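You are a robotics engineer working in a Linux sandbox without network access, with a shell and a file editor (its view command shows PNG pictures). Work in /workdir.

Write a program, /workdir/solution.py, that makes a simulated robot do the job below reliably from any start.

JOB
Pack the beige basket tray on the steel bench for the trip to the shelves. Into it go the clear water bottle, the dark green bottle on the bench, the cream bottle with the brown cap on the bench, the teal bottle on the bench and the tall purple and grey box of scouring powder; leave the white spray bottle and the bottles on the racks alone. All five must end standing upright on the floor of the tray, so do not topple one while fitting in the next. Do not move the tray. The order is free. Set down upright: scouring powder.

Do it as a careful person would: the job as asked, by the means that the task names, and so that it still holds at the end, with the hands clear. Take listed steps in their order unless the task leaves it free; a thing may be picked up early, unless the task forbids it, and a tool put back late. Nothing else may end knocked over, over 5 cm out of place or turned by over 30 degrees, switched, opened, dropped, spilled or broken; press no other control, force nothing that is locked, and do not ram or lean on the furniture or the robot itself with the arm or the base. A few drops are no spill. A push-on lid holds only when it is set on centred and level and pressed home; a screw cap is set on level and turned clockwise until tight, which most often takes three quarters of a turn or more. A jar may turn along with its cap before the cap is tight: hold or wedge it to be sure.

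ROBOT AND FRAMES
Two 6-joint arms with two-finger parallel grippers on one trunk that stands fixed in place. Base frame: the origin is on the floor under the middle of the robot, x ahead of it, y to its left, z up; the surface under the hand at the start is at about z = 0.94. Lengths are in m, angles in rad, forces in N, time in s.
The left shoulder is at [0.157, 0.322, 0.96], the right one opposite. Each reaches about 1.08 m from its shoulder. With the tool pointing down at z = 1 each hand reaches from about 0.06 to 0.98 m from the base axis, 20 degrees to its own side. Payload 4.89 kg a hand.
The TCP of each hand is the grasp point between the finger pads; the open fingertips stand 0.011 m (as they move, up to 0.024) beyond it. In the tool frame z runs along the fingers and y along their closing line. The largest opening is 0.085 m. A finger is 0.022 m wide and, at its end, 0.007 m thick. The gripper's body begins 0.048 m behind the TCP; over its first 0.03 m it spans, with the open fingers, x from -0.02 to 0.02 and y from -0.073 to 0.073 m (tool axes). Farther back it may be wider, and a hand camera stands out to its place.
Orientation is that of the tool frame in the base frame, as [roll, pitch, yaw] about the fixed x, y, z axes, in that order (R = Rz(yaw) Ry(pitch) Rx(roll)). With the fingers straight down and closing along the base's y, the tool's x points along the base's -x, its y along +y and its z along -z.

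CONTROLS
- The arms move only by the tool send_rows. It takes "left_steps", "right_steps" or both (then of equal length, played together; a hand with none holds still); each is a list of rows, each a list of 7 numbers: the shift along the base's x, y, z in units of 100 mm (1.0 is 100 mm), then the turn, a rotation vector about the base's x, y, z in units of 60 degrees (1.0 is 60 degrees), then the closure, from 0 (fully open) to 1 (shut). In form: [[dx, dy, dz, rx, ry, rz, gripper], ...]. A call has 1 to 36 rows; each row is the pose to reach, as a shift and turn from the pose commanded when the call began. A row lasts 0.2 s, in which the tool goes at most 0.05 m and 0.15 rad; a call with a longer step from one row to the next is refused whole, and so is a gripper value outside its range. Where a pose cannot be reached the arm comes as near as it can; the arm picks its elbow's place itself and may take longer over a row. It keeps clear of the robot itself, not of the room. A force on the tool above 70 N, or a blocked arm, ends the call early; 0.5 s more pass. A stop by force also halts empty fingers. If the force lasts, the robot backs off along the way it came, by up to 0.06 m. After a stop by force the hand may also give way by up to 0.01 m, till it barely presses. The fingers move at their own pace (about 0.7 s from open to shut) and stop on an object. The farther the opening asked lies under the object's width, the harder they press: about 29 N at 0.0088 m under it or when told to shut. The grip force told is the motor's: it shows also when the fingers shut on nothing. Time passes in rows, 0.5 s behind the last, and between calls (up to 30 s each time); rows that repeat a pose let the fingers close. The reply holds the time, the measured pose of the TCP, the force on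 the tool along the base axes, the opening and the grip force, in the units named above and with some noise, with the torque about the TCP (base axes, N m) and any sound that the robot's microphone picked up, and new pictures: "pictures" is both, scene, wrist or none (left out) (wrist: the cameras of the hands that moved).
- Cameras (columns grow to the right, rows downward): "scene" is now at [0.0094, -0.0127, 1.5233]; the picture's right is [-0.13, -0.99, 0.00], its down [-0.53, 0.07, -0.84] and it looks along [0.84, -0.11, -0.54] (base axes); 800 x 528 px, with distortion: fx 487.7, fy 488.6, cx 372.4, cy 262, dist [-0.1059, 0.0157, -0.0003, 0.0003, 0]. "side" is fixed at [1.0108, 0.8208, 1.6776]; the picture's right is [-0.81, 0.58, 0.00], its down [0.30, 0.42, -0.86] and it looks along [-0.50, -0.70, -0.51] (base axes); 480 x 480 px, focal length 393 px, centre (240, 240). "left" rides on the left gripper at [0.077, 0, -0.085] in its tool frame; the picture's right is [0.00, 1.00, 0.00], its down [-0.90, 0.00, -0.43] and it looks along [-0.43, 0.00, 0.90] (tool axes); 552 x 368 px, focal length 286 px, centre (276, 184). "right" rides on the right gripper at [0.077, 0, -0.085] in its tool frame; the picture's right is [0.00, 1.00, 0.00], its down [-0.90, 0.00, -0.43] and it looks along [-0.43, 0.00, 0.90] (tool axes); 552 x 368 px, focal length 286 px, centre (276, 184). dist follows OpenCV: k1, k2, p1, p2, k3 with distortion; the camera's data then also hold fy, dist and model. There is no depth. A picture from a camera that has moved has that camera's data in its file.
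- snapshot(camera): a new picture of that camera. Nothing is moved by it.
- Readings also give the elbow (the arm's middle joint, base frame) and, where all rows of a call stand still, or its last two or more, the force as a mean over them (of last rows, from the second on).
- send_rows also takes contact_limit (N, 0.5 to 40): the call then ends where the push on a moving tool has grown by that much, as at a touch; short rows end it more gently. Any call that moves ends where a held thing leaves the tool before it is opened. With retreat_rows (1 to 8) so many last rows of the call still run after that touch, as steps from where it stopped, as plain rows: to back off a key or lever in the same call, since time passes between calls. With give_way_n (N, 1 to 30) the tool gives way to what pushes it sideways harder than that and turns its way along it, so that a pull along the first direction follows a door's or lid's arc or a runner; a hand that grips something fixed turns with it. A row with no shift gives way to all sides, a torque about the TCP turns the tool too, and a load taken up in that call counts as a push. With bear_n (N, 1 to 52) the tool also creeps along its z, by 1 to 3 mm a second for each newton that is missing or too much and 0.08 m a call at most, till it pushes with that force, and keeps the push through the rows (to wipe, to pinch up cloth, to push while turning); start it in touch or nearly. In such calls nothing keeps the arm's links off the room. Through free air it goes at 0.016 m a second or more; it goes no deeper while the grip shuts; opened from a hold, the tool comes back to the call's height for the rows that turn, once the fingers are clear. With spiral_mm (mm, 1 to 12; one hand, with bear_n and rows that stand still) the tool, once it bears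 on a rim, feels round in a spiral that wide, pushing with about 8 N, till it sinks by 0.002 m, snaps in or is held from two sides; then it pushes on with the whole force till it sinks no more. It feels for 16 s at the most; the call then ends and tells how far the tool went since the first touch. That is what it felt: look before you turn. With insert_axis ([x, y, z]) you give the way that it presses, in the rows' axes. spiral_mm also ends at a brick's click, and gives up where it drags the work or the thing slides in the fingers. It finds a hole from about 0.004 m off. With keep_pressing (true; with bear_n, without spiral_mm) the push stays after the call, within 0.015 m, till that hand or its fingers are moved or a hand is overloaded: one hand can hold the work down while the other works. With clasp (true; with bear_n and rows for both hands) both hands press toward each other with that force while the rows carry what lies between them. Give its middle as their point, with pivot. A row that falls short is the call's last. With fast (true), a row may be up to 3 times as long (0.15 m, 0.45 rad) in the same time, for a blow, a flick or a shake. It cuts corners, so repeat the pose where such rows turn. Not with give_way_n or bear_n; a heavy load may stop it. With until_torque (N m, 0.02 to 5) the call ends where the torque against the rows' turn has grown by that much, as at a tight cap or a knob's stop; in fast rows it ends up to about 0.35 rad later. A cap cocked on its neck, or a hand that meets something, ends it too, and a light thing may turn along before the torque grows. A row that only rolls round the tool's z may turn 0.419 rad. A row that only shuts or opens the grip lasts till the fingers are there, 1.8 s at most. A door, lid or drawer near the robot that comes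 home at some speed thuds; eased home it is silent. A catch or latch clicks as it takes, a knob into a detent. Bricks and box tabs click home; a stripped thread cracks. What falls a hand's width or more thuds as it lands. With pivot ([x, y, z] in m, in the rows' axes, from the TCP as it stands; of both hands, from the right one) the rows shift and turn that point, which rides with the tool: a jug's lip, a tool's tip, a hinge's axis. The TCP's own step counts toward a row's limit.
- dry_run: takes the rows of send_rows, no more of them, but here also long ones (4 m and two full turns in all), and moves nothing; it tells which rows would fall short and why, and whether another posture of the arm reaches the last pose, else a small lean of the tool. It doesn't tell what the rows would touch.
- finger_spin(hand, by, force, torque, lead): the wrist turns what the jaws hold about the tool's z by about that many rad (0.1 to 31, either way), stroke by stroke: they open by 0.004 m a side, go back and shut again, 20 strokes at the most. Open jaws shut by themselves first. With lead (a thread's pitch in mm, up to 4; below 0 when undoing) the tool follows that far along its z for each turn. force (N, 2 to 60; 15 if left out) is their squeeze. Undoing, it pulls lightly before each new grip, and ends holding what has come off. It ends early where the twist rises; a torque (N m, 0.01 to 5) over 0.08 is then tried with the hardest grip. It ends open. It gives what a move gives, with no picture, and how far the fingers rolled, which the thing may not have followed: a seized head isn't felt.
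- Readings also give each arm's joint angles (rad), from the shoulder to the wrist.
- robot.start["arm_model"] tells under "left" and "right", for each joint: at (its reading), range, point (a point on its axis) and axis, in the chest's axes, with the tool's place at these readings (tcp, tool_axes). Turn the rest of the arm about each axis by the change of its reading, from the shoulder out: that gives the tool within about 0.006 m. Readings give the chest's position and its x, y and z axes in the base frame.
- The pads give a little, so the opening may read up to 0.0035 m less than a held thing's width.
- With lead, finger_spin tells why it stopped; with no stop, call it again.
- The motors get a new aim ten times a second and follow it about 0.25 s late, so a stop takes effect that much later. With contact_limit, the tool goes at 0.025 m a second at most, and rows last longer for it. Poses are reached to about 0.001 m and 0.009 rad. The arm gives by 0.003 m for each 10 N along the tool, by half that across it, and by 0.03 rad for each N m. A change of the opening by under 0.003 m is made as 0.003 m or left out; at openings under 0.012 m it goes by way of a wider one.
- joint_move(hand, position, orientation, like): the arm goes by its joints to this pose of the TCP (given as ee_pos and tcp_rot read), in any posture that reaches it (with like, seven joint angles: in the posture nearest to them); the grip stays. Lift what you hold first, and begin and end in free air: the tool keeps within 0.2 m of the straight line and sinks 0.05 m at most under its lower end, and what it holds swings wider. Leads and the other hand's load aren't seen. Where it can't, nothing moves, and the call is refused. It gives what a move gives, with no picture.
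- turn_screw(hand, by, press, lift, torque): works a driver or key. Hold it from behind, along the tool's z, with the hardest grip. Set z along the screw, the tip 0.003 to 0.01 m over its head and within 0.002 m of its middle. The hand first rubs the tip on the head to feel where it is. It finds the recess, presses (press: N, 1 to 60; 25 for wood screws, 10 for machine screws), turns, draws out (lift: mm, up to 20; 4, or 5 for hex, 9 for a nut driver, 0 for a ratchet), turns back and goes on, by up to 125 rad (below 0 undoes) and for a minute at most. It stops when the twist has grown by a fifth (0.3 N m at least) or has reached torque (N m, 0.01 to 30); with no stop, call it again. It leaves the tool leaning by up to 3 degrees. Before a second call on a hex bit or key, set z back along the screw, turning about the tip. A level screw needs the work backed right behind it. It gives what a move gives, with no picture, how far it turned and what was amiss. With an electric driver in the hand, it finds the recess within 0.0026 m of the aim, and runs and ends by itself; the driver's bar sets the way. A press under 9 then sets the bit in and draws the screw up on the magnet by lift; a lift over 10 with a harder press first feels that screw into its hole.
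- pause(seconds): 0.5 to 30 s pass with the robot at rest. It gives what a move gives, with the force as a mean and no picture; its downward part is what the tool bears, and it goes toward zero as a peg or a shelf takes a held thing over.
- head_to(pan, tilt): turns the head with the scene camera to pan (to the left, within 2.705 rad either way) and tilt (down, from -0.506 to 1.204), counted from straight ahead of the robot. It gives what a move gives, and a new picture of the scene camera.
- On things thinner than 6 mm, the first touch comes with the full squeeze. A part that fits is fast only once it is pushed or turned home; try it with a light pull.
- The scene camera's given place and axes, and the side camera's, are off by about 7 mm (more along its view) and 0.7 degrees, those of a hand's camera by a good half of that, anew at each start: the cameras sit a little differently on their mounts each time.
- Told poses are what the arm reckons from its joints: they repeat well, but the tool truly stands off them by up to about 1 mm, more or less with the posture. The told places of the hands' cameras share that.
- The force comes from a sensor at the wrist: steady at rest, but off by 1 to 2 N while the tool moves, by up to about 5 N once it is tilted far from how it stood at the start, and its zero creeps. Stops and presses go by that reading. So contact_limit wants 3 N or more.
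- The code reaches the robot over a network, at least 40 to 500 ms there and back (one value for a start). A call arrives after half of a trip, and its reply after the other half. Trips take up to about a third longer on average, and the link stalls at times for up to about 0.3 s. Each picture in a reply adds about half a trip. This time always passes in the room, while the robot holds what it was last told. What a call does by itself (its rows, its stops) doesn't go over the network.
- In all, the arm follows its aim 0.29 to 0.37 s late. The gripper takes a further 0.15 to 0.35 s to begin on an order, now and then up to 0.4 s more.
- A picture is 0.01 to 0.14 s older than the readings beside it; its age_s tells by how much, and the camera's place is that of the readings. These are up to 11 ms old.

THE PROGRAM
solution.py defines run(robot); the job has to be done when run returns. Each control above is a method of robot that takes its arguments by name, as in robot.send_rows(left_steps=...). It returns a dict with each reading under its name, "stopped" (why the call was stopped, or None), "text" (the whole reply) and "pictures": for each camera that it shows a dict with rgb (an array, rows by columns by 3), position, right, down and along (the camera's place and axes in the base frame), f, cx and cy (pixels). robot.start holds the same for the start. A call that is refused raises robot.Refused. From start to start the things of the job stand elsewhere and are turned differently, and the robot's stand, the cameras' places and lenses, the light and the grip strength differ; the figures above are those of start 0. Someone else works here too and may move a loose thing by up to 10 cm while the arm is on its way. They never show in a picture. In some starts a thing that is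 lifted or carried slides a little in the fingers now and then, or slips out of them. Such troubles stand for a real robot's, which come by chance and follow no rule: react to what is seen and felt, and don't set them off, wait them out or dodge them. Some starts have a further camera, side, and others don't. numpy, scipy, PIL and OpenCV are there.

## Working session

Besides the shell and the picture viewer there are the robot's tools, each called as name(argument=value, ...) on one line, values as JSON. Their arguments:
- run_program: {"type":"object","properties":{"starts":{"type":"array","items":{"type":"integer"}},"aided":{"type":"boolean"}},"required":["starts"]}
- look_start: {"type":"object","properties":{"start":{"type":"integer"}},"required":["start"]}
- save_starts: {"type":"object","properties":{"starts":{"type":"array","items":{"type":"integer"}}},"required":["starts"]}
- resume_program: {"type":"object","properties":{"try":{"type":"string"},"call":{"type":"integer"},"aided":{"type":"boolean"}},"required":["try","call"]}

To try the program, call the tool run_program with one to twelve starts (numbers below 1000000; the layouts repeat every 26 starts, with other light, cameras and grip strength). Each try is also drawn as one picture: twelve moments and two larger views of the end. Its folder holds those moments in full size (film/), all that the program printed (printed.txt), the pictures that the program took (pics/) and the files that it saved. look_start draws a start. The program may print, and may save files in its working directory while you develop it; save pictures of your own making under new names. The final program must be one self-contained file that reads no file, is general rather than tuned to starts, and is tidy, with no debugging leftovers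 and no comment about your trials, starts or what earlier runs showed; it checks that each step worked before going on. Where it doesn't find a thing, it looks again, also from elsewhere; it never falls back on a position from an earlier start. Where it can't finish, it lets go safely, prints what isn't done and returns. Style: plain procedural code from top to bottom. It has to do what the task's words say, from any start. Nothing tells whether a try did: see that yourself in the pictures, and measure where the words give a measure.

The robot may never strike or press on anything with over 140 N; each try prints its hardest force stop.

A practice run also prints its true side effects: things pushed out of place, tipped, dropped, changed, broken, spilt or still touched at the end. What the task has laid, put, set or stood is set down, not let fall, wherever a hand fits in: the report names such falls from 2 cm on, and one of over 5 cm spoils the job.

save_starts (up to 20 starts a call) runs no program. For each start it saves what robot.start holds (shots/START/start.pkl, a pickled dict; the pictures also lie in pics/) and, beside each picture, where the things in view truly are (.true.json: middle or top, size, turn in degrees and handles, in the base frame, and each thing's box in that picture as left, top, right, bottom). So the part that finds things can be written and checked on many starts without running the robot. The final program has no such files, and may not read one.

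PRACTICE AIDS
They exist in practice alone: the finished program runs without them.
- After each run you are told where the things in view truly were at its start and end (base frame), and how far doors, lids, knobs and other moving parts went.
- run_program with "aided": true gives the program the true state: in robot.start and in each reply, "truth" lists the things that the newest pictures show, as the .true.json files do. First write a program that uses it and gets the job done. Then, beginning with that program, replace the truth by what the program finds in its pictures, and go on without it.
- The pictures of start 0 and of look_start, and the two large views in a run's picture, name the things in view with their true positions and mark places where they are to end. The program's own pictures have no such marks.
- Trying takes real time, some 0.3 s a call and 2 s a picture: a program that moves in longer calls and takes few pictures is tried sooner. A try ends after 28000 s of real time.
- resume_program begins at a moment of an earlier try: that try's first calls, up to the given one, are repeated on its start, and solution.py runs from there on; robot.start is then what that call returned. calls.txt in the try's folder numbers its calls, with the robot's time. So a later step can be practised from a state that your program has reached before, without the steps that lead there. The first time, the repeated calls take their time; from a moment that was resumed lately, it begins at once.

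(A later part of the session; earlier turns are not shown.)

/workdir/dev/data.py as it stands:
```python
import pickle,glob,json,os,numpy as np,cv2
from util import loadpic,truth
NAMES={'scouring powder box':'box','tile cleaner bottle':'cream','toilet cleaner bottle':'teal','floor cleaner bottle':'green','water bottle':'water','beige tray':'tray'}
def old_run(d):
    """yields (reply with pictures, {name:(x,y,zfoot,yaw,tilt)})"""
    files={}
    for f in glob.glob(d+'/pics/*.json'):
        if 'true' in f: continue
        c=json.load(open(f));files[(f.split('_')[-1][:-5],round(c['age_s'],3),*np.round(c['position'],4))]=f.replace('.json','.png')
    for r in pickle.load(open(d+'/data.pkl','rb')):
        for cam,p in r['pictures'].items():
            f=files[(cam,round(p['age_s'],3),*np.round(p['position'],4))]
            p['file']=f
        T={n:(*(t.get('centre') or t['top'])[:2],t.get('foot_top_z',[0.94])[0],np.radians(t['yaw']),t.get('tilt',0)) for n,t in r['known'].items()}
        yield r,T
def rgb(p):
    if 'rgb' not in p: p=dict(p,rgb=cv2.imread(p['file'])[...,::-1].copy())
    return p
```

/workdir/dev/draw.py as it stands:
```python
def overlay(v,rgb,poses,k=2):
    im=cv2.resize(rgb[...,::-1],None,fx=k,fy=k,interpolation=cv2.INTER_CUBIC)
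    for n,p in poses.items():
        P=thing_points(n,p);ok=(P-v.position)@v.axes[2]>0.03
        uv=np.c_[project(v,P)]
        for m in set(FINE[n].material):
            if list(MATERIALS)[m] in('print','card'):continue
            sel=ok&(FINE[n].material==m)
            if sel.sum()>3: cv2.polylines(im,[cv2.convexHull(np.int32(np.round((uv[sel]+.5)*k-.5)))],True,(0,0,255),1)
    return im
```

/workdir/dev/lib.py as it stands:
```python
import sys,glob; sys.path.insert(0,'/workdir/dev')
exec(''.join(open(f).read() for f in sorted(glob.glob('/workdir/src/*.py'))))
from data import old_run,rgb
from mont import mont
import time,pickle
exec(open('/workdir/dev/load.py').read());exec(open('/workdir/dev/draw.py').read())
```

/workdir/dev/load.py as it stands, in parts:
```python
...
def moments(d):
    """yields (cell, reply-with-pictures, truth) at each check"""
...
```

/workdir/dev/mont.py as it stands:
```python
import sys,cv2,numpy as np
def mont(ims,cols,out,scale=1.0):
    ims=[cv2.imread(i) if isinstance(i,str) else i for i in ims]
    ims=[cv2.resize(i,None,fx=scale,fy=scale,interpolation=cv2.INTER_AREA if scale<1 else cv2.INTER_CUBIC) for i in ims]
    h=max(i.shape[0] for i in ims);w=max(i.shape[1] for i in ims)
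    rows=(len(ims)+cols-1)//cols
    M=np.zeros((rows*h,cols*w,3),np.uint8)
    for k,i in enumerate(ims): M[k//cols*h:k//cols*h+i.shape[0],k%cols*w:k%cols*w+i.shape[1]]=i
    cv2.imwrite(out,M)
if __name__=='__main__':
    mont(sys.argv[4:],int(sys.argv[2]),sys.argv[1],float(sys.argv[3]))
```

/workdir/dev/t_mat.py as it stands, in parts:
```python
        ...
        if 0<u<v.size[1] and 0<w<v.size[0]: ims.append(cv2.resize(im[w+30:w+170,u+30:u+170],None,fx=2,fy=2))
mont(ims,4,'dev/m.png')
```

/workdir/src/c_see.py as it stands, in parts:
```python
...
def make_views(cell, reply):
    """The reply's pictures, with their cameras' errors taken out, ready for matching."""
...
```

run_program(starts=[130,131,132,133,134,135], aided=true)

```text
start 130: the program ran to its end; ended at 317 s after 124 calls; force stops 0; side effects: spare toilet cleaner tipped; spare floor cleaner tipped; spare floor cleaner was dropped, not set down; spare toilet cleaner was dropped, not set down; picture: runs/011_start130/film.png
truly, at the start (base frame, m): scouring powder box middle [0.866, 0.297, 1.04], turned 0.0 degrees; beige tray top [0.744, -0.136, 0.943], turned 51.0 degrees; tile cleaner bottle middle [0.829, 0.18, 1.051], turned 173.0 degrees; toilet cleaner bottle middle [0.77, -0.48, 1.051], turned 158.0 degrees; floor cleaner bottle middle [0.559, -0.566, 1.051], turned -171.0 degrees; water bottle middle [0.473, 0.282, 1.046], turned 2.0 degrees; bottle cap middle [0.559, -0.566, 1.156], turned -171.0 degrees; lid middle [0.473, 0.282, 1.15], turned 2.0 degrees; bottle cap middle [0.77, -0.48, 1.156], turned 158.0 degrees; basket tray middle [0.744, -0.136, 0.978], turned 51.0 degrees
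truly, at the end (base frame, m): scouring powder box middle [0.755, -0.023, 1.043], turned -40.0 degrees; beige tray top [0.744, -0.136, 0.943], turned 51.0 degrees; tile cleaner bottle middle [0.848, -0.086, 1.054], turned 149.0 degrees; toilet cleaner bottle middle [0.722, -0.165, 0.967], turned -150.0 degrees; floor cleaner bottle middle [0.681, -0.272, 1.003], turned -145.0 degrees; water bottle middle [0.473, 0.282, 1.046], turned 2.0 degrees; lid middle [0.473, 0.282, 1.15], turned 2.0 degrees
truly, parts that move: price checker switch turns from 8 (shut) to -8 (open) degrees: 8 at the start, 8 to 8 on the way, 8 at the end; print key slides from 0 (shut) to 3 (open) mm: -0 at the start, -0 to -0 on the way, -0 at the end; printer switch turns from 8 (shut) to -8 (open) degrees: 8 at the start, 8 to 8 on the way, 8 at the end; printer lid turns from 0 (shut) to 100 (open) degrees: -0 at the start, -0 to -0 on the way, -0 at the end; kitchen scale tare button slides from 0 (shut) to 2 (open) mm: -0 at the start, -0 to -0 on the way, -0 at the end; top drawer unit drawer slides from 0 (shut) to 465 (open) mm: 0 at the start, 0 to 0 on the way, 0 at the end
Not standing in the tray: teal, green, water
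cpu 143s moves 4 slips 0 LOST:tray FOUND:green FOUND:teal FOUND:tray

start 131: the program ran to its end; ended at 418 s after 194 calls; force stops 0; side effects: none; picture: runs/011_start131/film.png
truly, at the start (base frame, m): scouring powder box middle [0.74, 0.391, 1.04], turned -65.0 degrees; beige tray top [0.541, -0.099, 0.943], turned -49.0 degrees; tile cleaner bottle middle [0.933, 0.081, 1.051], turned 82.0 degrees; toilet cleaner bottle middle [0.915, -0.434, 1.051], turned -109.0 degrees; floor cleaner bottle middle [0.498, -0.427, 1.051], turned -135.0 degrees; water bottle middle [0.47, 0.336, 1.046], turned -127.0 degrees; lid middle [0.47, 0.336, 1.15], turned -127.0 degrees; bottle cap middle [0.498, -0.427, 1.156], turned -135.0 degrees; basket tray middle [0.541, -0.099, 0.978], turned -49.0 degrees
truly, at the end (base frame, m): scouring powder box middle [0.547, -0.016, 1.043], turned -50.0 degrees; tile cleaner bottle middle [0.645, -0.109, 1.054], turned 137.0 degrees; toilet cleaner bottle middle [0.587, -0.197, 1.054], turned -130.0 degrees; floor cleaner bottle middle [0.493, -0.159, 1.054], turned -69.0 degrees; water bottle middle [0.422, -0.068, 1.049], turned 65.0 degrees; bottle cap middle [0.493, -0.159, 1.159], turned -69.0 degrees; bottle cap middle [0.587, -0.197, 1.159], turned -130.0 degrees
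truly, parts that move: price checker switch turns from 8 (shut) to -8 (open) degrees: 8 at the start, 8 to 8 on the way, 8 at the end; print key slides from 0 (shut) to 3 (open) mm: -0 at the start, -0 to -0 on the way, -0 at the end; kitchen scale tare button slides from 0 (shut) to 2 (open) mm: -0 at the start, -0 to -0 on the way, -0 at the end; top drawer unit drawer slides from 0 (shut) to 465 (open) mm: 0 at the start, 0 to 0 on the way, 0 at the end; printer switch turns from 8 (shut) to -8 (open) degrees: 8 at the start, 8 to 8 on the way, 8 at the end; printer lid turns from 0 (shut) to 100 (open) degrees: -0 at the start, -0 to -0 on the way, -0 at the end
All five things stand upright in the tray.
cpu 99s moves 10 slips 0 FOUND:green FOUND:water

start 132: the program ran to its end; ended at 449 s after 177 calls; force stops 0; side effects: spare toilet cleaner tipped; picture: runs/011_start132/film.png
truly, at the start (base frame, m): scouring powder box middle [0.831, 0.303, 1.04], turned -114.0 degrees; beige tray top [0.601, 0.0, 0.943], turned -107.0 degrees; tile cleaner bottle middle [0.876, -0.159, 1.051], turned 26.0 degrees; toilet cleaner bottle middle [0.793, -0.357, 1.051], turned -100.0 degrees; floor cleaner bottle middle [0.591, -0.279, 1.051], turned 102.0 degrees; water bottle middle [0.565, 0.36, 1.046], turned -129.0 degrees; bottle cap middle [0.591, -0.279, 1.156], turned 102.0 degrees; lid middle [0.565, 0.36, 1.15], turned -129.0 degrees; basket tray middle [0.601, 0.0, 0.978], turned -107.0 degrees
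truly, at the end (base frame, m): scouring powder box middle [0.686, 0.068, 1.043], turned 161.0 degrees; beige tray top [0.601, 0.0, 0.943], turned -107.0 degrees; tile cleaner bottle middle [0.639, -0.021, 1.054], turned -25.0 degrees; toilet cleaner bottle middle [0.805, -0.082, 0.964], turned 170.0 degrees; floor cleaner bottle middle [0.516, -0.061, 1.054], turned 84.0 degrees; water bottle middle [0.568, 0.107, 1.049], turned -132.0 degrees
truly, parts that move: print key slides from 0 (shut) to 3 (open) mm: -0 at the start, -0 to -0 on the way, -0 at the end; printer switch turns from 8 (shut) to -8 (open) degrees: 8 at the start, 8 to 8 on the way, 8 at the end; price checker switch turns from 8 (shut) to -8 (open) degrees: 8 at the start, 8 to 8 on the way, 8 at the end; printer lid turns from 0 (shut) to 100 (open) degrees: -0 at the start, -0 to -0 on the way, -0 at the end; kitchen scale tare button slides from 0 (shut) to 2 (open) mm: -0 at the start, -0 to -0 on the way, -0 at the end; top drawer unit drawer slides from 0 (shut) to 465 (open) mm: 0 at the start, 0 to 0 on the way, 0 at the end
Not standing in the tray: teal
cpu 195s moves 7 slips 0 MOVED:green FOUND:teal

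start 133: the program ran to its end; ended at 351 s after 182 calls; force stops 0; side effects: spare toilet cleaner tipped; spare floor cleaner tipped; spare toilet cleaner was dropped, not set down; spare floor cleaner was dropped, not set down; picture: runs/011_start133/film.png
truly, at the start (base frame, m): scouring powder box middle [0.573, 0.295, 1.04], turned -69.0 degrees; beige tray top [0.65, -0.05, 0.943], turned -90.0 degrees; tile cleaner bottle middle [0.876, -0.189, 1.051], turned 180.0 degrees; toilet cleaner bottle middle [0.902, -0.422, 1.051], turned -144.0 degrees; floor cleaner bottle middle [0.726, -0.321, 1.051], turned 91.0 degrees; water bottle middle [0.462, 0.218, 1.046], turned 162.0 degrees; lid middle [0.462, 0.218, 1.15], turned 162.0 degrees; bottle cap middle [0.726, -0.321, 1.156], turned 91.0 degrees; basket tray middle [0.65, -0.05, 0.978], turned -90.0 degrees; bottle cap middle [0.876, -0.189, 1.156], turned 180.0 degrees; bottle cap middle [0.902, -0.422, 1.156], turned -144.0 degrees
truly, at the end (base frame, m): scouring powder box middle [0.711, 0.045, 1.043], turned -94.0 degrees; beige tray top [0.647, -0.05, 0.943], turned -91.0 degrees; tile cleaner bottle middle [0.703, -0.049, 1.054], turned 155.0 degrees; toilet cleaner bottle middle [0.638, -0.106, 0.97], turned -118.0 degrees; floor cleaner bottle middle [0.628, -0.172, 0.996], turned 84.0 degrees; water bottle middle [0.462, 0.218, 1.046], turned 162.0 degrees; lid middle [0.462, 0.218, 1.15], turned 162.0 degrees
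truly, parts that move: print key slides from 0 (shut) to 3 (open) mm: -0 at the start, -0 to -0 on the way, -0 at the end; printer switch turns from 8 (shut) to -8 (open) degrees: 8 at the start, 8 to 8 on the way, 8 at the end; price checker switch turns from 8 (shut) to -8 (open) degrees: 8 at the start, 8 to 8 on the way, 8 at the end; printer lid turns from 0 (shut) to 100 (open) degrees: -0 at the start, -0 to -0 on the way, -0 at the end; top drawer unit drawer slides from 0 (shut) to 465 (open) mm: 0 at the start, 0 to 0 on the way, 0 at the end
Not standing in the tray: teal, green, water
cpu 172s moves 25 slips 0 FOUND:green FOUND:green FOUND:teal

start 134: the program ran to its end; ended at 868 s after 221 calls; force stops 0; side effects: spare tile cleaner tipped; spare tile cleaner was dropped, not set down; picture: runs/011_start134/film.png
truly, at the start (base frame, m): scouring powder box middle [0.805, 0.245, 1.04], turned 119.0 degrees; beige tray top [0.65, -0.05, 0.943], turned -90.0 degrees; tile cleaner bottle middle [0.94, -0.22, 1.051], turned 133.0 degrees; toilet cleaner bottle middle [0.759, -0.509, 1.051], turned -12.0 degrees; floor cleaner bottle middle [0.63, -0.529, 1.051], turned 52.0 degrees; water bottle middle [0.69, 0.193, 1.046], turned -83.0 degrees; lid middle [0.69, 0.193, 1.15], turned -83.0 degrees; bottle cap middle [0.63, -0.529, 1.156], turned 52.0 degrees; bottle cap middle [0.759, -0.509, 1.156], turned -12.0 degrees; basket tray middle [0.65, -0.05, 0.978], turned -90.0 degrees
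truly, at the end (base frame, m): scouring powder box middle [0.705, -0.017, 1.043], turned -171.0 degrees; beige tray top [0.65, -0.05, 0.943], turned -90.0 degrees; tile cleaner bottle middle [1.014, -0.108, 0.966], turned 81.0 degrees; toilet cleaner bottle middle [0.701, -0.144, 1.054], turned -22.0 degrees; floor cleaner bottle middle [0.579, -0.135, 1.054], turned 78.0 degrees; water bottle middle [0.587, 0.044, 1.049], turned -86.0 degrees
truly, parts that move: print key slides from 0 (shut) to 3 (open) mm: -0 at the start, -0 to -0 on the way, -0 at the end; printer switch turns from 8 (shut) to -8 (open) degrees: 8 at the start, 8 to 8 on the way, 8 at the end; price checker switch turns from 8 (shut) to -8 (open) degrees: 8 at the start, 8 to 8 on the way, 8 at the end; printer lid turns from 0 (shut) to 100 (open) degrees: -0 at the start, -0 to -0 on the way, -0 at the end; top drawer unit drawer slides from 0 (shut) to 465 (open) mm: 0 at the start, 0 to 0 on the way, 0 at the end
Not standing in the tray: cream
cpu 632s moves 6 slips 0 FOUND:teal

start 135: the program ran to its end; ended at 948 s after 243 calls; force stops 0; side effects: spare toilet cleaner tipped; spare toilet cleaner was dropped, not set down; picture: runs/011_start135/film.png
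truly, at the start (base frame, m): scouring powder box middle [0.902, 0.24, 1.04], turned -165.0 degrees; beige tray top [0.578, 0.073, 0.943], turned -78.0 degrees; tile cleaner bottle middle [0.929, -0.06, 1.051], turned -134.0 degrees; toilet cleaner bottle middle [0.918, -0.381, 1.051], turned 51.0 degrees; floor cleaner bottle middle [0.595, -0.448, 1.051], turned -27.0 degrees; water bottle middle [0.607, 0.398, 1.046], turned -117.0 degrees; lid middle [0.607, 0.398, 1.15], turned -117.0 degrees; bottle cap middle [0.595, -0.448, 1.156], turned -27.0 degrees; basket tray middle [0.578, 0.073, 0.978], turned -78.0 degrees
truly, at the end (base frame, m): scouring powder box middle [0.619, 0.167, 1.043], turned 100.0 degrees; beige tray top [0.578, 0.073, 0.943], turned -79.0 degrees; tile cleaner bottle middle [0.626, 0.07, 1.054], turned 172.0 degrees; toilet cleaner bottle middle [0.822, 0.033, 0.964], turned -23.0 degrees; floor cleaner bottle middle [0.534, -0.022, 1.054], turned -62.0 degrees; water bottle middle [0.487, 0.154, 1.049], turned -121.0 degrees; lid middle [0.487, 0.154, 1.153], turned -121.0 degrees
truly, parts that move: print key slides from 0 (shut) to 3 (open) mm: -0 at the start, -0 to -0 on the way, -0 at the end; printer switch turns from 8 (shut) to -8 (open) degrees: 8 at the start, 8 to 8 on the way, 8 at the end; price checker switch turns from 8 (shut) to -8 (open) degrees: 8 at the start, 8 to 8 on the way, 8 at the end; printer lid turns from 0 (shut) to 100 (open) degrees: -0 at the start, -0 to -0 on the way, -0 at the end; kitchen scale tare button slides from 0 (shut) to 2 (open) mm: -0 at the start, -0 to -0 on the way, -0 at the end; top drawer unit drawer slides from 0 (shut) to 465 (open) mm: 0 at the start, 0 to 0 on the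 way, 0 at the end
Not standing in the tray: teal
cpu 555s moves 9 slips 3 FOUND:green FOUND:green FOUND:green FOUND:teal
```

```bash
cd /workdir && cat > dev/last.py <<'EOF'
import sys,glob,cv2; sys.path.insert(0,'dev')
from mont import mont
ims=[]
for d in sys.argv[1:]:
    f=sorted(glob.glob(d+'/film/*'))[-1]; im=cv2.imread(f); h,w=im.shape[:2]
    im=cv2.resize(im[int(h*.12):int(h*.72),int(w*.18):int(w*.78)],(420,277)); cv2.putText(im,d.split('start')[1],(5,20),0,.6,(0,255,255),2); ims.append(im)
mont(ims,3,'dev/m.png')
EOF
ls runs/011_start130/film | tail -3; python3 dev/last.py runs/011_*; for s in 130 131 132 133 134 135; do echo == $s; grep -E "^MOVE|handled|DROP|FOUND|MOVED|STOP.*(left the|block|70)|LOST" runs/011_start$s/log.txt | cut -c1-130 | awk '/DROP/{f=1} f' | head -12; done
```

```text
09_279s.png
10_315s.png
11_317s.png
== 130
DROP teal rim
  handled teal False [ 0.784 -0.297  0.719  0.    -0.717  0.003]
MOVE green right c1.1 [ 0.557 -0.564  1.165 -0.283  0.3  ] [ 0.744 -0.239  0.427  0.     0.     0.003]
DROP green tilt
  handled green False [ 0.742 -0.24   0.425  0.    -0.001  0.003]
   LOST tray
   FOUND green [ 0.685 -0.271  6.125  1.36   5.463  0.   ]
   FOUND teal [ 0.724 -0.165  3.771  1.576  2.099  0.   ]
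   FOUND tray [ 0.746 -0.134  0.871  0.     0.     0.   ]
== 131
DROP green tilt
  handled green False [ 0.497 -0.429  0.895  0.    -0.575  0.003]
   FOUND green [ 0.497 -0.552  6.974  1.574  5.363  0.   ]
MOVE green right c2.2 [ 0.566 -0.642  0.969 -0.92  -0.9  ] [ 0.443 -0.48   6.974  0.     5.363  0.   ]
MOVE green right c5.1 [ 0.564 -0.639  0.972 -0.92  -0.45 ] [ 0.547 -0.551  7.424  0.     5.813  0.   ]
  handled green True [ 0.548 -0.553  7.339  0.     5.81   0.   ]
MOVE green right c3.4 [ 0.546 -0.552  1.165 -0.265  0.3  ] [ 0.492 -0.158  8.252  0.     5.81   0.003]
  handled green True [ 0.493 -0.158  8.259  0.     5.817  0.003]
MOVE water left c1.5 [ 0.467  0.337  1.156 -0.201  0.3  ] [ 0.424 -0.069  0.004  0.     0.     0.003]
DROP water tilt
  handled water False [0.468 0.317 0.382 0.    0.378 0.003]
   FOUND water [0.448 0.422 2.31  1.555 2.815 0.   ]
== 132
DROP teal tilt
  handled teal False [ 0.769 -0.324  1.549  0.    -0.992  0.003]
   MOVED green [ 0.582 -0.282  1.4    0.     0.     0.   ]
   FOUND teal [ 0.711 -0.331  4.757  1.573  3.142  0.   ]
MOVE green right c0.8 [ 0.579 -0.282  1.165  0.259  0.3  ] [ 0.517 -0.061  1.498  0.     0.     0.003]
  handled green True [ 0.517 -0.061  1.502  0.     0.003  0.003]
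MOVE teal right c4.4 [ 0.599 -0.331  0.972  0.001  0.75 ] [ 0.681 -0.331  3.407 -0.     1.792 -0.   ]
  handled teal True [ 0.712 -0.289  3.352 -0.     1.767 -0.   ]
MOVE teal right c1.3 [ 0.709 -0.29   1.165  0.198  0.3  ] [ 0.621 -0.117  2.816  0.     1.767  0.003]
DROP teal tilt
  handled teal False [ 0.7   -0.257  3.255  0.     2.206  0.003]
MOVE water left c0.8 [ 0.563  0.36   1.156 -0.118  0.3  ] [ 0.57   0.107 -0.424  0.     0.     0.003]
== 133
DROP teal rim
  handled teal False [ 0.781 -0.177  0.052  0.     0.362  0.003]
MOVE green right c0.8 [ 0.721 -0.321  1.165  0.149  0.3  ] [ 0.594 -0.129  1.652  0.     0.     0.003]
DROP green tilt
  handled green False [ 0.594 -0.128  1.653  0.     0.001  0.003]
   FOUND green [ 0.63  -0.168  1.945  1.332 -0.209  0.   ]
   FOUND teal [ 0.639 -0.106  3.97   1.584  2.648  0.   ]
MOVE green right c18.2 [ 0.732 -0.189  1.031 -0.209 -0.15 ] [ 0.542 -0.149  1.945  0.    -0.209  0.   ]
MOVE green right c21.0 [ 0.732 -0.189  1.031  2.932  0.15 ] [ 0.542 -0.149  1.945  0.    -0.209  0.   ]
MOVE green right c23.2 [ 0.732 -0.189  1.031 -0.209 -0.15 ] [ 0.542 -0.149  1.945  0.    -0.209  0.   ]
MOVE green right c26.0 [ 0.732 -0.189  1.031  2.932  0.15 ] [ 0.542 -0.149  1.945  0.    -0.209  0.   ]
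MOVE green right c28.2 [ 0.732 -0.189  1.031 -0.209 -0.15 ] [ 0.542 -0.149  1.945  0.    -0.209  0.   ]
== 134
DROP cream rim
  handled cream False [ 0.825 -0.143  2.586  0.    -0.23   0.003]
MOVE box left c3.4 [ 0.805  0.247  1.114 -1.056  0.2  ] [ 0.706 -0.017  1.726  0.     0.     0.003]
  handled box True [ 0.706 -0.017  1.727  0.     0.     0.003]
MOVE teal right c1.2 [ 0.754 -0.508  1.165 -0.126  0.3  ] [ 0.703 -0.145 -0.385  0.     0.     0.003]
DROP teal tilt
  handled teal False [ 0.758 -0.499 -0.216  0.     0.169  0.003]
   FOUND teal [ 0.818 -0.504 -0.167  0.     0.     0.   ]
MOVE teal right c1.2 [ 0.815 -0.504  1.165 -0.111  0.3  ] [ 0.703 -0.145 -0.39   0.     0.     0.003]
  handled teal True [ 0.703 -0.146 -0.388  0.     0.002  0.003]
MOVE green right c1.3 [ 0.627 -0.528  1.165 -0.189  0.3  ] [ 0.58  -0.134  1.386  0.     0.     0.003]
  handled green True [ 0.58  -0.134  1.389  0.     0.003  0.003]
== 135
DROP teal rim
  handled teal False [ 0.715 -0.113  0.338  0.     0.178  0.003]
MOVE green right c1.2 [ 0.589 -0.449  1.165 -0.054  0.3  ] [ 0.544 -0.027 -0.404  0.     0.     0.003]
    t=247.8 right n=14 [ 0.589 -0.448  1.267] [ 0  0 -8  3 -2] w=0.0 F=[0.5, 0.0, 0.2] STOP stopped in row 13 (right hand): the he
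  handled green False [ 0.592 -0.448 -0.513  0.    -0.11   0.003]
   FOUND green [ 0.462 -0.362  2.485  1.6    2.548  0.   ]
MOVE green right c3.3 [ 0.373 -0.302  0.991 -0.593  0.15 ] [ 0.537 -0.413  2.035 -0.     2.098 -0.   ]
    t=358.2 right n=19 [ 0.384 -0.306  1.056] [-52  27 -81 113 542] w=0.0 F=[0.3, 0.2, 0.5] STOP stopped in row 8 (right hand): th
  handled green False [ 0.377 -0.301  2.442  0.     2.541  0.   ]
   FOUND green [ 0.462 -0.362  2.474  1.597  2.539  0.   ]
MOVE green right c3.3 [ 0.373 -0.301  0.992 -0.603  0.15 ] [ 0.536 -0.413  2.024 -0.     2.089 -0.   ]
    t=502.4 right n=19 [ 0.385 -0.305  1.058] [-51  27 -79 110 533] w=0.0 F=[0.0, -0.2, 0.5] STOP stopped in row 8 (right hand): t
```

View /workdir/dev/m.png

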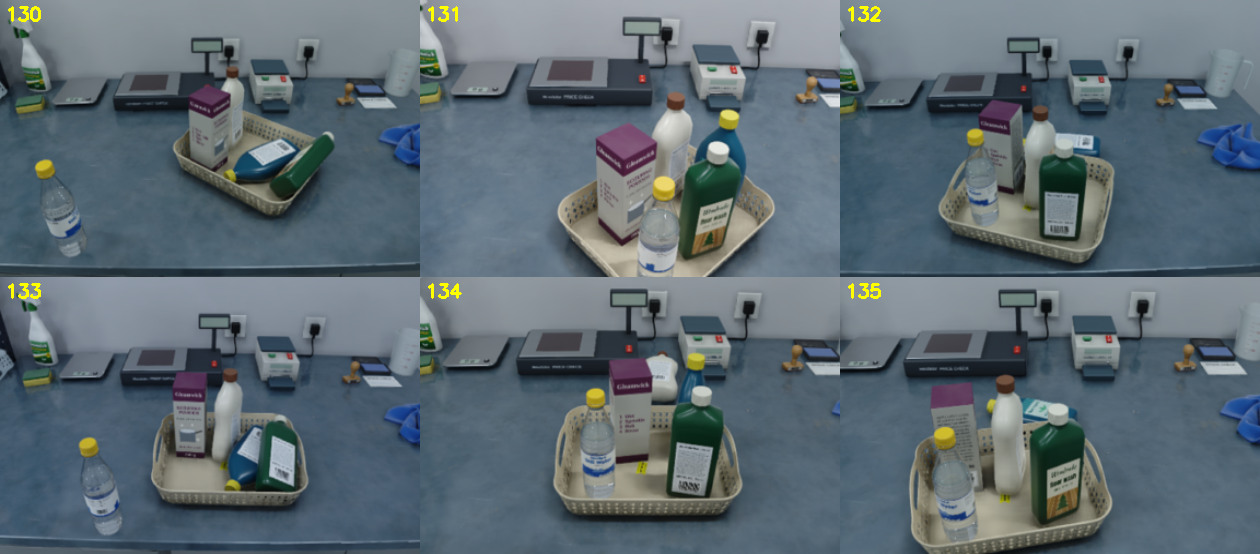

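```bash
cd /workdir && for s in 130 134 135; do echo == $s; awk '/DROP/{n++} n==1' runs/011_start$s/log.txt | grep -E "locate|shown|look" | cut -c1-120 | head -14; done; python3 -c "
import pickle
D=pickle.load(open('runs/011_start130/data.pkl','rb'))
print(D[-1]['known']['green'])"
```

```text
== 130
  look ['scene', 'left', 'right'] tray q0.44/0.74 cream q0.61/1.00 box q0.72/1.00 green q0.65/1.00 water q0.71/1.00
   locate teal False [ 0.841 -0.082  2.351  0.     0.     0.   ] -122
   locate teal False [ 1.291  0.131 -2.304  0.     0.     0.   ] -129
   locate teal False [ 0.665 -0.144 -0.299  0.     0.     0.   ] -123
   locate teal True [ 0.692 -0.185  4.007  1.575  2.332  0.   ] 35
    shown teal q0.23/1.00 top 0.12/1.00
   locate teal True [ 0.692 -0.185  4.009  1.576  2.333  0.   ] 35
    shown teal q0.23/1.00 top 0.13/1.00
   locate teal True [ 0.692 -0.19   0.555  1.774  2.244  0.   ] 21
    shown teal q0.14/1.00 top 0.05/1.00
   locate teal False [ 0.84  -0.082  2.352  0.     0.     0.   ] -191
   locate teal False [ 1.388 -0.089 -0.505  0.     0.     0.   ] -188
   locate teal False [ 0.665 -0.134  3.227  0.     0.     0.   ] -188
   locate teal True [ 0.692 -0.186  4.027  1.568  2.327  0.   ] 46
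== 134
  look ['scene', 'left', 'right'] tray q0.80/1.00 box q0.76/1.00 teal q0.80/1.00 green q0.80/1.00 water q0.75/1.00
   locate cream False [ 1.172 -0.302  0.704  0.     0.     0.   ] 9
    shown cream q0.08/1.00 top -0.97/1.00
   locate cream False [ 1.339 -0.176  0.504  0.     0.     0.   ] 12
    shown cream q0.09/1.00 top -0.98/1.00
   locate cream False [ 0.655 -0.061  1.673  0.     0.     0.   ] -66
   locate cream True [ 1.01  -0.106  1.395  1.609 -0.162  0.   ] 66
    shown cream q0.49/1.00 top -0.23/1.00
   locate cream True [ 1.01  -0.106  1.396  1.61  -0.161  0.   ] 66
    shown cream q0.49/1.00 top -0.23/1.00
   locate cream True [ 1.129 -0.225 -0.084  1.772  1.374  0.   ] 9
    shown cream q0.06/1.00 top -0.65/1.00
   locate cream False [ 1.172 -0.301  0.704  0.     0.     0.   ] 18
    shown cream q0.08/1.00 top -0.98/1.00
== 135
  look ['scene', 'left', 'right'] tray q0.78/0.77 cream q0.63/1.00 box q0.60/1.00 green q0.75/1.00 water q0.71/1.00
   locate teal False [0.634 0.095 0.195 0.    0.    0.   ] -99
   locate teal False [ 0.631  0.064 -0.386  0.     0.     0.   ] -6
   locate teal False [0.631 0.172 0.332 0.    0.    0.   ] -20
   locate teal True [0.817 0.032 2.926 1.658 1.165 0.   ] 30
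    shown teal q0.25/1.00 top 0.64/1.00
   locate teal True [0.818 0.032 2.917 1.662 1.164 0.   ] 30
    shown teal q0.25/1.00 top 0.66/1.00
   locate teal True [0.77  0.083 4.702 0.97  2.984 0.   ] -7
   locate teal False [ 0.637  0.044 -1.343  0.     0.     0.   ] -115
   locate teal False [ 0.631  0.065 -0.385  0.     0.     0.   ] -6
   locate teal False [0.696 0.186 0.344 0.    0.    0.   ] -164
   locate teal True [0.818 0.033 2.96  1.701 1.162 0.   ] 48
    shown teal q0.23/1.00 top 0.67/1.00
{'name': 'floor cleaner bottle', 'centre': [0.681, -0.272, 1.003], 'size': [0.087, 0.046, 0.222], 'yaw': -145.0, 'tilt': 81, 'foot_top_z': [0.937, 1.068]}
```

```bash
cd /workdir && awk '/FOUND green/{n++} n==1' runs/011_start135/log.txt | grep -vE "locate|shown teal" | cut -c1-190 | sed -n '1,3p;16,34p'; cat > dev/show.py <<'EOF'
exec(open('dev/lib.py').read())
# usage: dir  index...   draws the moments with the believed poses
d=sys.argv[1];M=list(moments(d));ims=[]
if len(sys.argv)==2:
    for k,(cell,reply,T) in enumerate(M): print(k,list(reply['pictures']),{n:(round(p[3],2),T[n].get('tilt'),T[n]['centre']) for n,p in cell.poses.items() if p[3]})
    sys.exit()
for k in sys.argv[2:]:
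    cell,reply,T=M[int(k.split(':')[0])]
    for v in make_views(cell,reply):
        if ':' in k and v.camera[0] not in k.split(':')[1]: continue
        ims.append(cv2.resize(overlay(v,reply['pictures'][v.camera]['rgb'],cell.poses),(600,400),interpolation=cv2.INTER_AREA))
mont(ims,2,'dev/m.png')
EOF
python3 dev/show.py runs/011_start135 | grep green | head -8
```

```text
   FOUND green [ 0.462 -0.362  2.485  1.6    2.548  0.   ]
   err tray -1,-2,1 | cream 2,-2,-1 | box 0,5,0 | water -2,-2,0 | green -3,-1,-79 lean 92/91
MOVE green right c3.3 [ 0.373 -0.302  0.991 -0.593  0.15 ] [ 0.537 -0.413  2.035 -0.     2.098 -0.   ]
    t=362.9 right n=11 [ 0.384 -0.307  1.22 ] [0 0 0 0 0] w=0.0 F=[-0.4, -0.5, 0.6] 
    t=366.7 right n=14 [ 0.4  -0.5   1.42] [ 0  1  0 -1  2] w=0.085 F=[0.5, 0.2, -0.5] 
  look ['scene', 'left', 'right'] tray q0.78/0.77 cream q0.62/1.00 box q0.59/1.00 water q0.70/1.00
   err tray -1,-2,1 | cream 2,-2,-1 | box 0,5,0 | water -2,-2,0
    shown green q0.75/1.00 top 0.86/1.00
    shown green q0.75/1.00 top 0.85/1.00
    shown green q0.75/1.00 top 0.86/1.00
14 ['scene', 'left', 'right'] {'green': (np.float64(1.6), 91, [0.465, -0.361, 0.982])}
15 ['right', 'scene'] {'green': (np.float64(1.57), 91, [0.465, -0.361, 0.982])}
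17 ['scene', 'left', 'right'] {'green': (np.float64(1.6), 91, [0.465, -0.361, 0.982])}
18 ['right', 'scene'] {'green': (np.float64(1.58), 91, [0.465, -0.361, 0.982])}
20 ['scene', 'left', 'right'] {'green': (np.float64(1.59), 91, [0.463, -0.361, 0.982])}
21 ['right', 'scene'] {'green': (np.float64(1.57), 91, [0.463, -0.361, 0.982])}
```

```bash
cd /workdir && awk '/^MOVE green right c3.3/{n++} n==1' runs/011_start135/log.txt | grep -vE "locate|shown teal" | cut -c1-190 | head -14; ls runs/011_start135/pics/*.png | wc -l; cat > dev/pics.py <<'EOF'
import sys,glob,cv2,pickle,json; sys.path.insert(0,'dev')
from mont import mont
ims=[]
for f in sys.argv[2:]:
    im=cv2.resize(cv2.imread(f),(552,368)); cv2.putText(im,f.split('/')[-1],(5,20),0,.6,(0,255,255),2); ims.append(im)
mont(ims,int(sys.argv[1]),'dev/m.png')
EOF
python3 - <<'EOF'
import glob,json
for f in sorted(glob.glob('/workdir/runs/011_start135/pics/*_right.json')):
    c=json.load(open(f))
    if c['position'][2]<1.2: print(f[-14:],c['position'])
EOF
```

```text
MOVE green right c3.3 [ 0.373 -0.302  0.991 -0.593  0.15 ] [ 0.537 -0.413  2.035 -0.     2.098 -0.   ]
    t=344.1 right n=16 [ 0.364 -0.297  1.096] [ 0 -1  0 -1  2] w=0.0846 F=[0.7, 0.2, 0.2] 
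  look ['right', 'scene'] tray q0.81/0.77 cream q0.70/1.00 box q0.53/1.00 water q0.73/1.00 green q0.76/1.00
    shown green q0.80/1.00 top 0.83/1.00
   refit green [  2.   1. -26. -29.  10.   0.]
   err tray -1,-2,1 | cream 2,-2,-1 | box 0,5,0 | water -2,-2,0 | green -1,0,-80 lean 90/91
    t=347.5 right n=3 [ 0.365 -0.296  1.097] [ 0  0 -1 -3  2] w=0.0846 F=[0.1, 0.2, 0.6] 
    t=353.0 right n=23 [ 0.374 -0.301  0.994] [ 0  1  1 -3  0] w=0.0846 F=[0.2, -0.4, 0.9] 
    shown green q0.80/0.64 top 0.91/1.00
    t=355.9 right n=0 [ 0.374 -0.301  0.994]  w=0.032 F=[0.3, 0.0, 1.1] 
    t=358.2 right n=19 [ 0.384 -0.306  1.056] [-52  27 -81 113 542] w=0.0 F=[0.3, 0.2, 0.5] STOP stopped in row 8 (right hand): the held thing left the tool; the commanded 
    t=359.8 right n=0 [ 0.385 -0.306  1.056]  w=0.0 F=[-0.1, 0.0, 0.4] 
  handled green False [ 0.377 -0.301  2.442  0.     2.541  0.   ]
    t=362.9 right n=11 [ 0.384 -0.307  1.22 ] [0 0 0 0 0] w=0.0 F=[-0.4, -0.5, 0.6] 
160
015_right.json [0.8198, -0.1066, 1.1676]
132_right.json [0.2903, -0.2482, 1.1684]
136_right.json [0.2997, -0.2521, 1.0668]
164_right.json [0.2908, -0.2464, 1.1685]
168_right.json [0.3001, -0.2516, 1.0658]
195_right.json [0.2878, -0.248, 1.1692]
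199_right.json [0.297, -0.2538, 1.0666]
```

```bash
cd /workdir && awk '/^MOVE green right/{n++} n==4' runs/011_start135/log.txt | grep -E "MOVE|t=|handled" | cut -c1-150 | head -9; python3 dev/pics.py 2 runs/011_start135/pics/132_right.png runs/011_start135/pics/136_right.png;  for s in 131 132; do grep -E "^MOVE|t=|handled" runs/011_start$s/log.txt | grep -E -A8 "^MOVE.* 0\.9[67][0-9] " | cut -c1-150 | head -24; done
```

```text
MOVE green right c3.3 [ 0.371 -0.303  0.992 -0.591  0.15 ] [ 0.535 -0.413  2.033 -0.     2.1   -0.   ]
    t=659.7 right n=16 [ 0.362 -0.296  1.096] [ 0  1  0  4 -3] w=0.085 F=[0.3, -0.4, 0.9] 
    t=663.8 right n=3 [ 0.364 -0.296  1.097] [ 1  0  0 -3 -3] w=0.085 F=[0.2, 0.0, 0.8] 
    t=669.3 right n=23 [ 0.371 -0.302  0.994] [0 0 1 3 2] w=0.085 F=[0.4, -0.3, 0.9] 
    t=672.9 right n=0 [ 0.372 -0.302  0.994]  w=0.032 F=[0.6, -0.4, 0.7] 
    t=677.6 right n=19 [ 0.434 -0.333  1.136] [ 0  0  0 -6  6] w=0.032 F=[-0.7, -0.5, 0.6] 
    t=682.1 right n=18 [ 0.541 -0.418  1.16 ] [ 0  0 -1  8 -3] w=0.032 F=[-1.0, -1.2, -4.6] 
    t=683.5 right n=5 [ 0.541 -0.419  1.16 ] [-1  0 13  0 -3] w=0.032 F=[-1.0, -1.2, -3.1] STOP stopped in row 3 (right hand): the force on the tool c
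    t=685.6 right n=0 [ 0.541 -0.419  1.16 ]  w=0.0601 F=[-0.6, -1.3, 1.5] 
MOVE green right c2.2 [ 0.566 -0.642  0.969 -0.92  -0.9  ] [ 0.443 -0.48   6.974  0.     5.363  0.   ]
MOVE green right c5.1 [ 0.564 -0.639  0.972 -0.92  -0.45 ] [ 0.547 -0.551  7.424  0.     5.813  0.   ]
    t=209.6 right n=21 [ 0.583 -0.664  1.07 ] [0 0 0 3 0] w=0.0848 F=[-1.2, 1.0, 1.3] 
    t=212.4 right n=3 [ 0.583 -0.664  1.071] [-1  0  0 -7  1] w=0.0848 F=[-1.3, 0.7, 1.4] 
    t=217.7 right n=23 [ 0.566 -0.64   0.972] [ 1  0  0  2 -7] w=0.0848 F=[-1.1, 0.1, 0.2] 
    t=220.2 right n=0 [ 0.566 -0.64   0.972]  w=0.032 F=[-1.3, -0.5, 0.6] 
    t=224.7 right n=19 [ 0.56  -0.6    1.125] [0 0 0 0 4] w=0.032 F=[-0.4, 0.7, -4.0] 
    t=228.9 right n=18 [ 0.541 -0.549  1.164] [ 0  0 -1 -4 -6] w=0.032 F=[1.0, 1.4, -5.5] 
    t=230.1 right n=5 [ 0.541 -0.549  1.163] [ 0 -1 13 -4 -2] w=0.032 F=[0.3, 1.8, -3.4] STOP stopped in row 3 (right hand): the force on the tool cha
    t=232.4 right n=0 [ 0.541 -0.549  1.163]  w=0.06 F=[0.7, 1.9, 0.5] 
MOVE teal right c4.4 [ 0.599 -0.331  0.972  0.001  0.75 ] [ 0.681 -0.331  3.407 -0.     1.792 -0.   ]
    t=205.0 right n=15 [ 0.551 -0.331  1.058] [ 0  0 -1  1  2] w=0.0853 F=[2.2, -1.4, 0.9] 
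    t=207.6 right n=3 [ 0.55  -0.325  1.058] [1 0 0 1 0] w=0.0853 F=[2.1, -1.1, 0.1] 
    t=212.8 right n=22 [ 0.597 -0.326  0.971] [ 0  0  0  2 -1] w=0.0853 F=[2.0, -0.6, 0.5] 
    t=215.4 right n=0 [ 0.597 -0.326  0.971]  w=0.0323 F=[2.2, -1.1, 0.4] 
    t=221.0 right n=24 [ 0.656 -0.286  1.134] [ 0  0 -1 -1  0] w=0.0323 F=[-0.1, -0.1, -3.9] 
    t=226.7 right n=24 [ 0.712 -0.295  1.167] [ 0  0  1  0 -1] w=0.0323 F=[1.4, -2.4, -8.6] 
    t=228.0 right n=5 [ 0.713 -0.296  1.165] [ 1  0 12 -2 -4] w=0.0323 F=[2.0, -2.6, -6.8] STOP stopped in row 4 (right hand): the force on the tool c
    t=229.9 right n=0 [ 0.713 -0.296  1.165]  w=0.0603 F=[1.8, -2.7, -3.3] 
```

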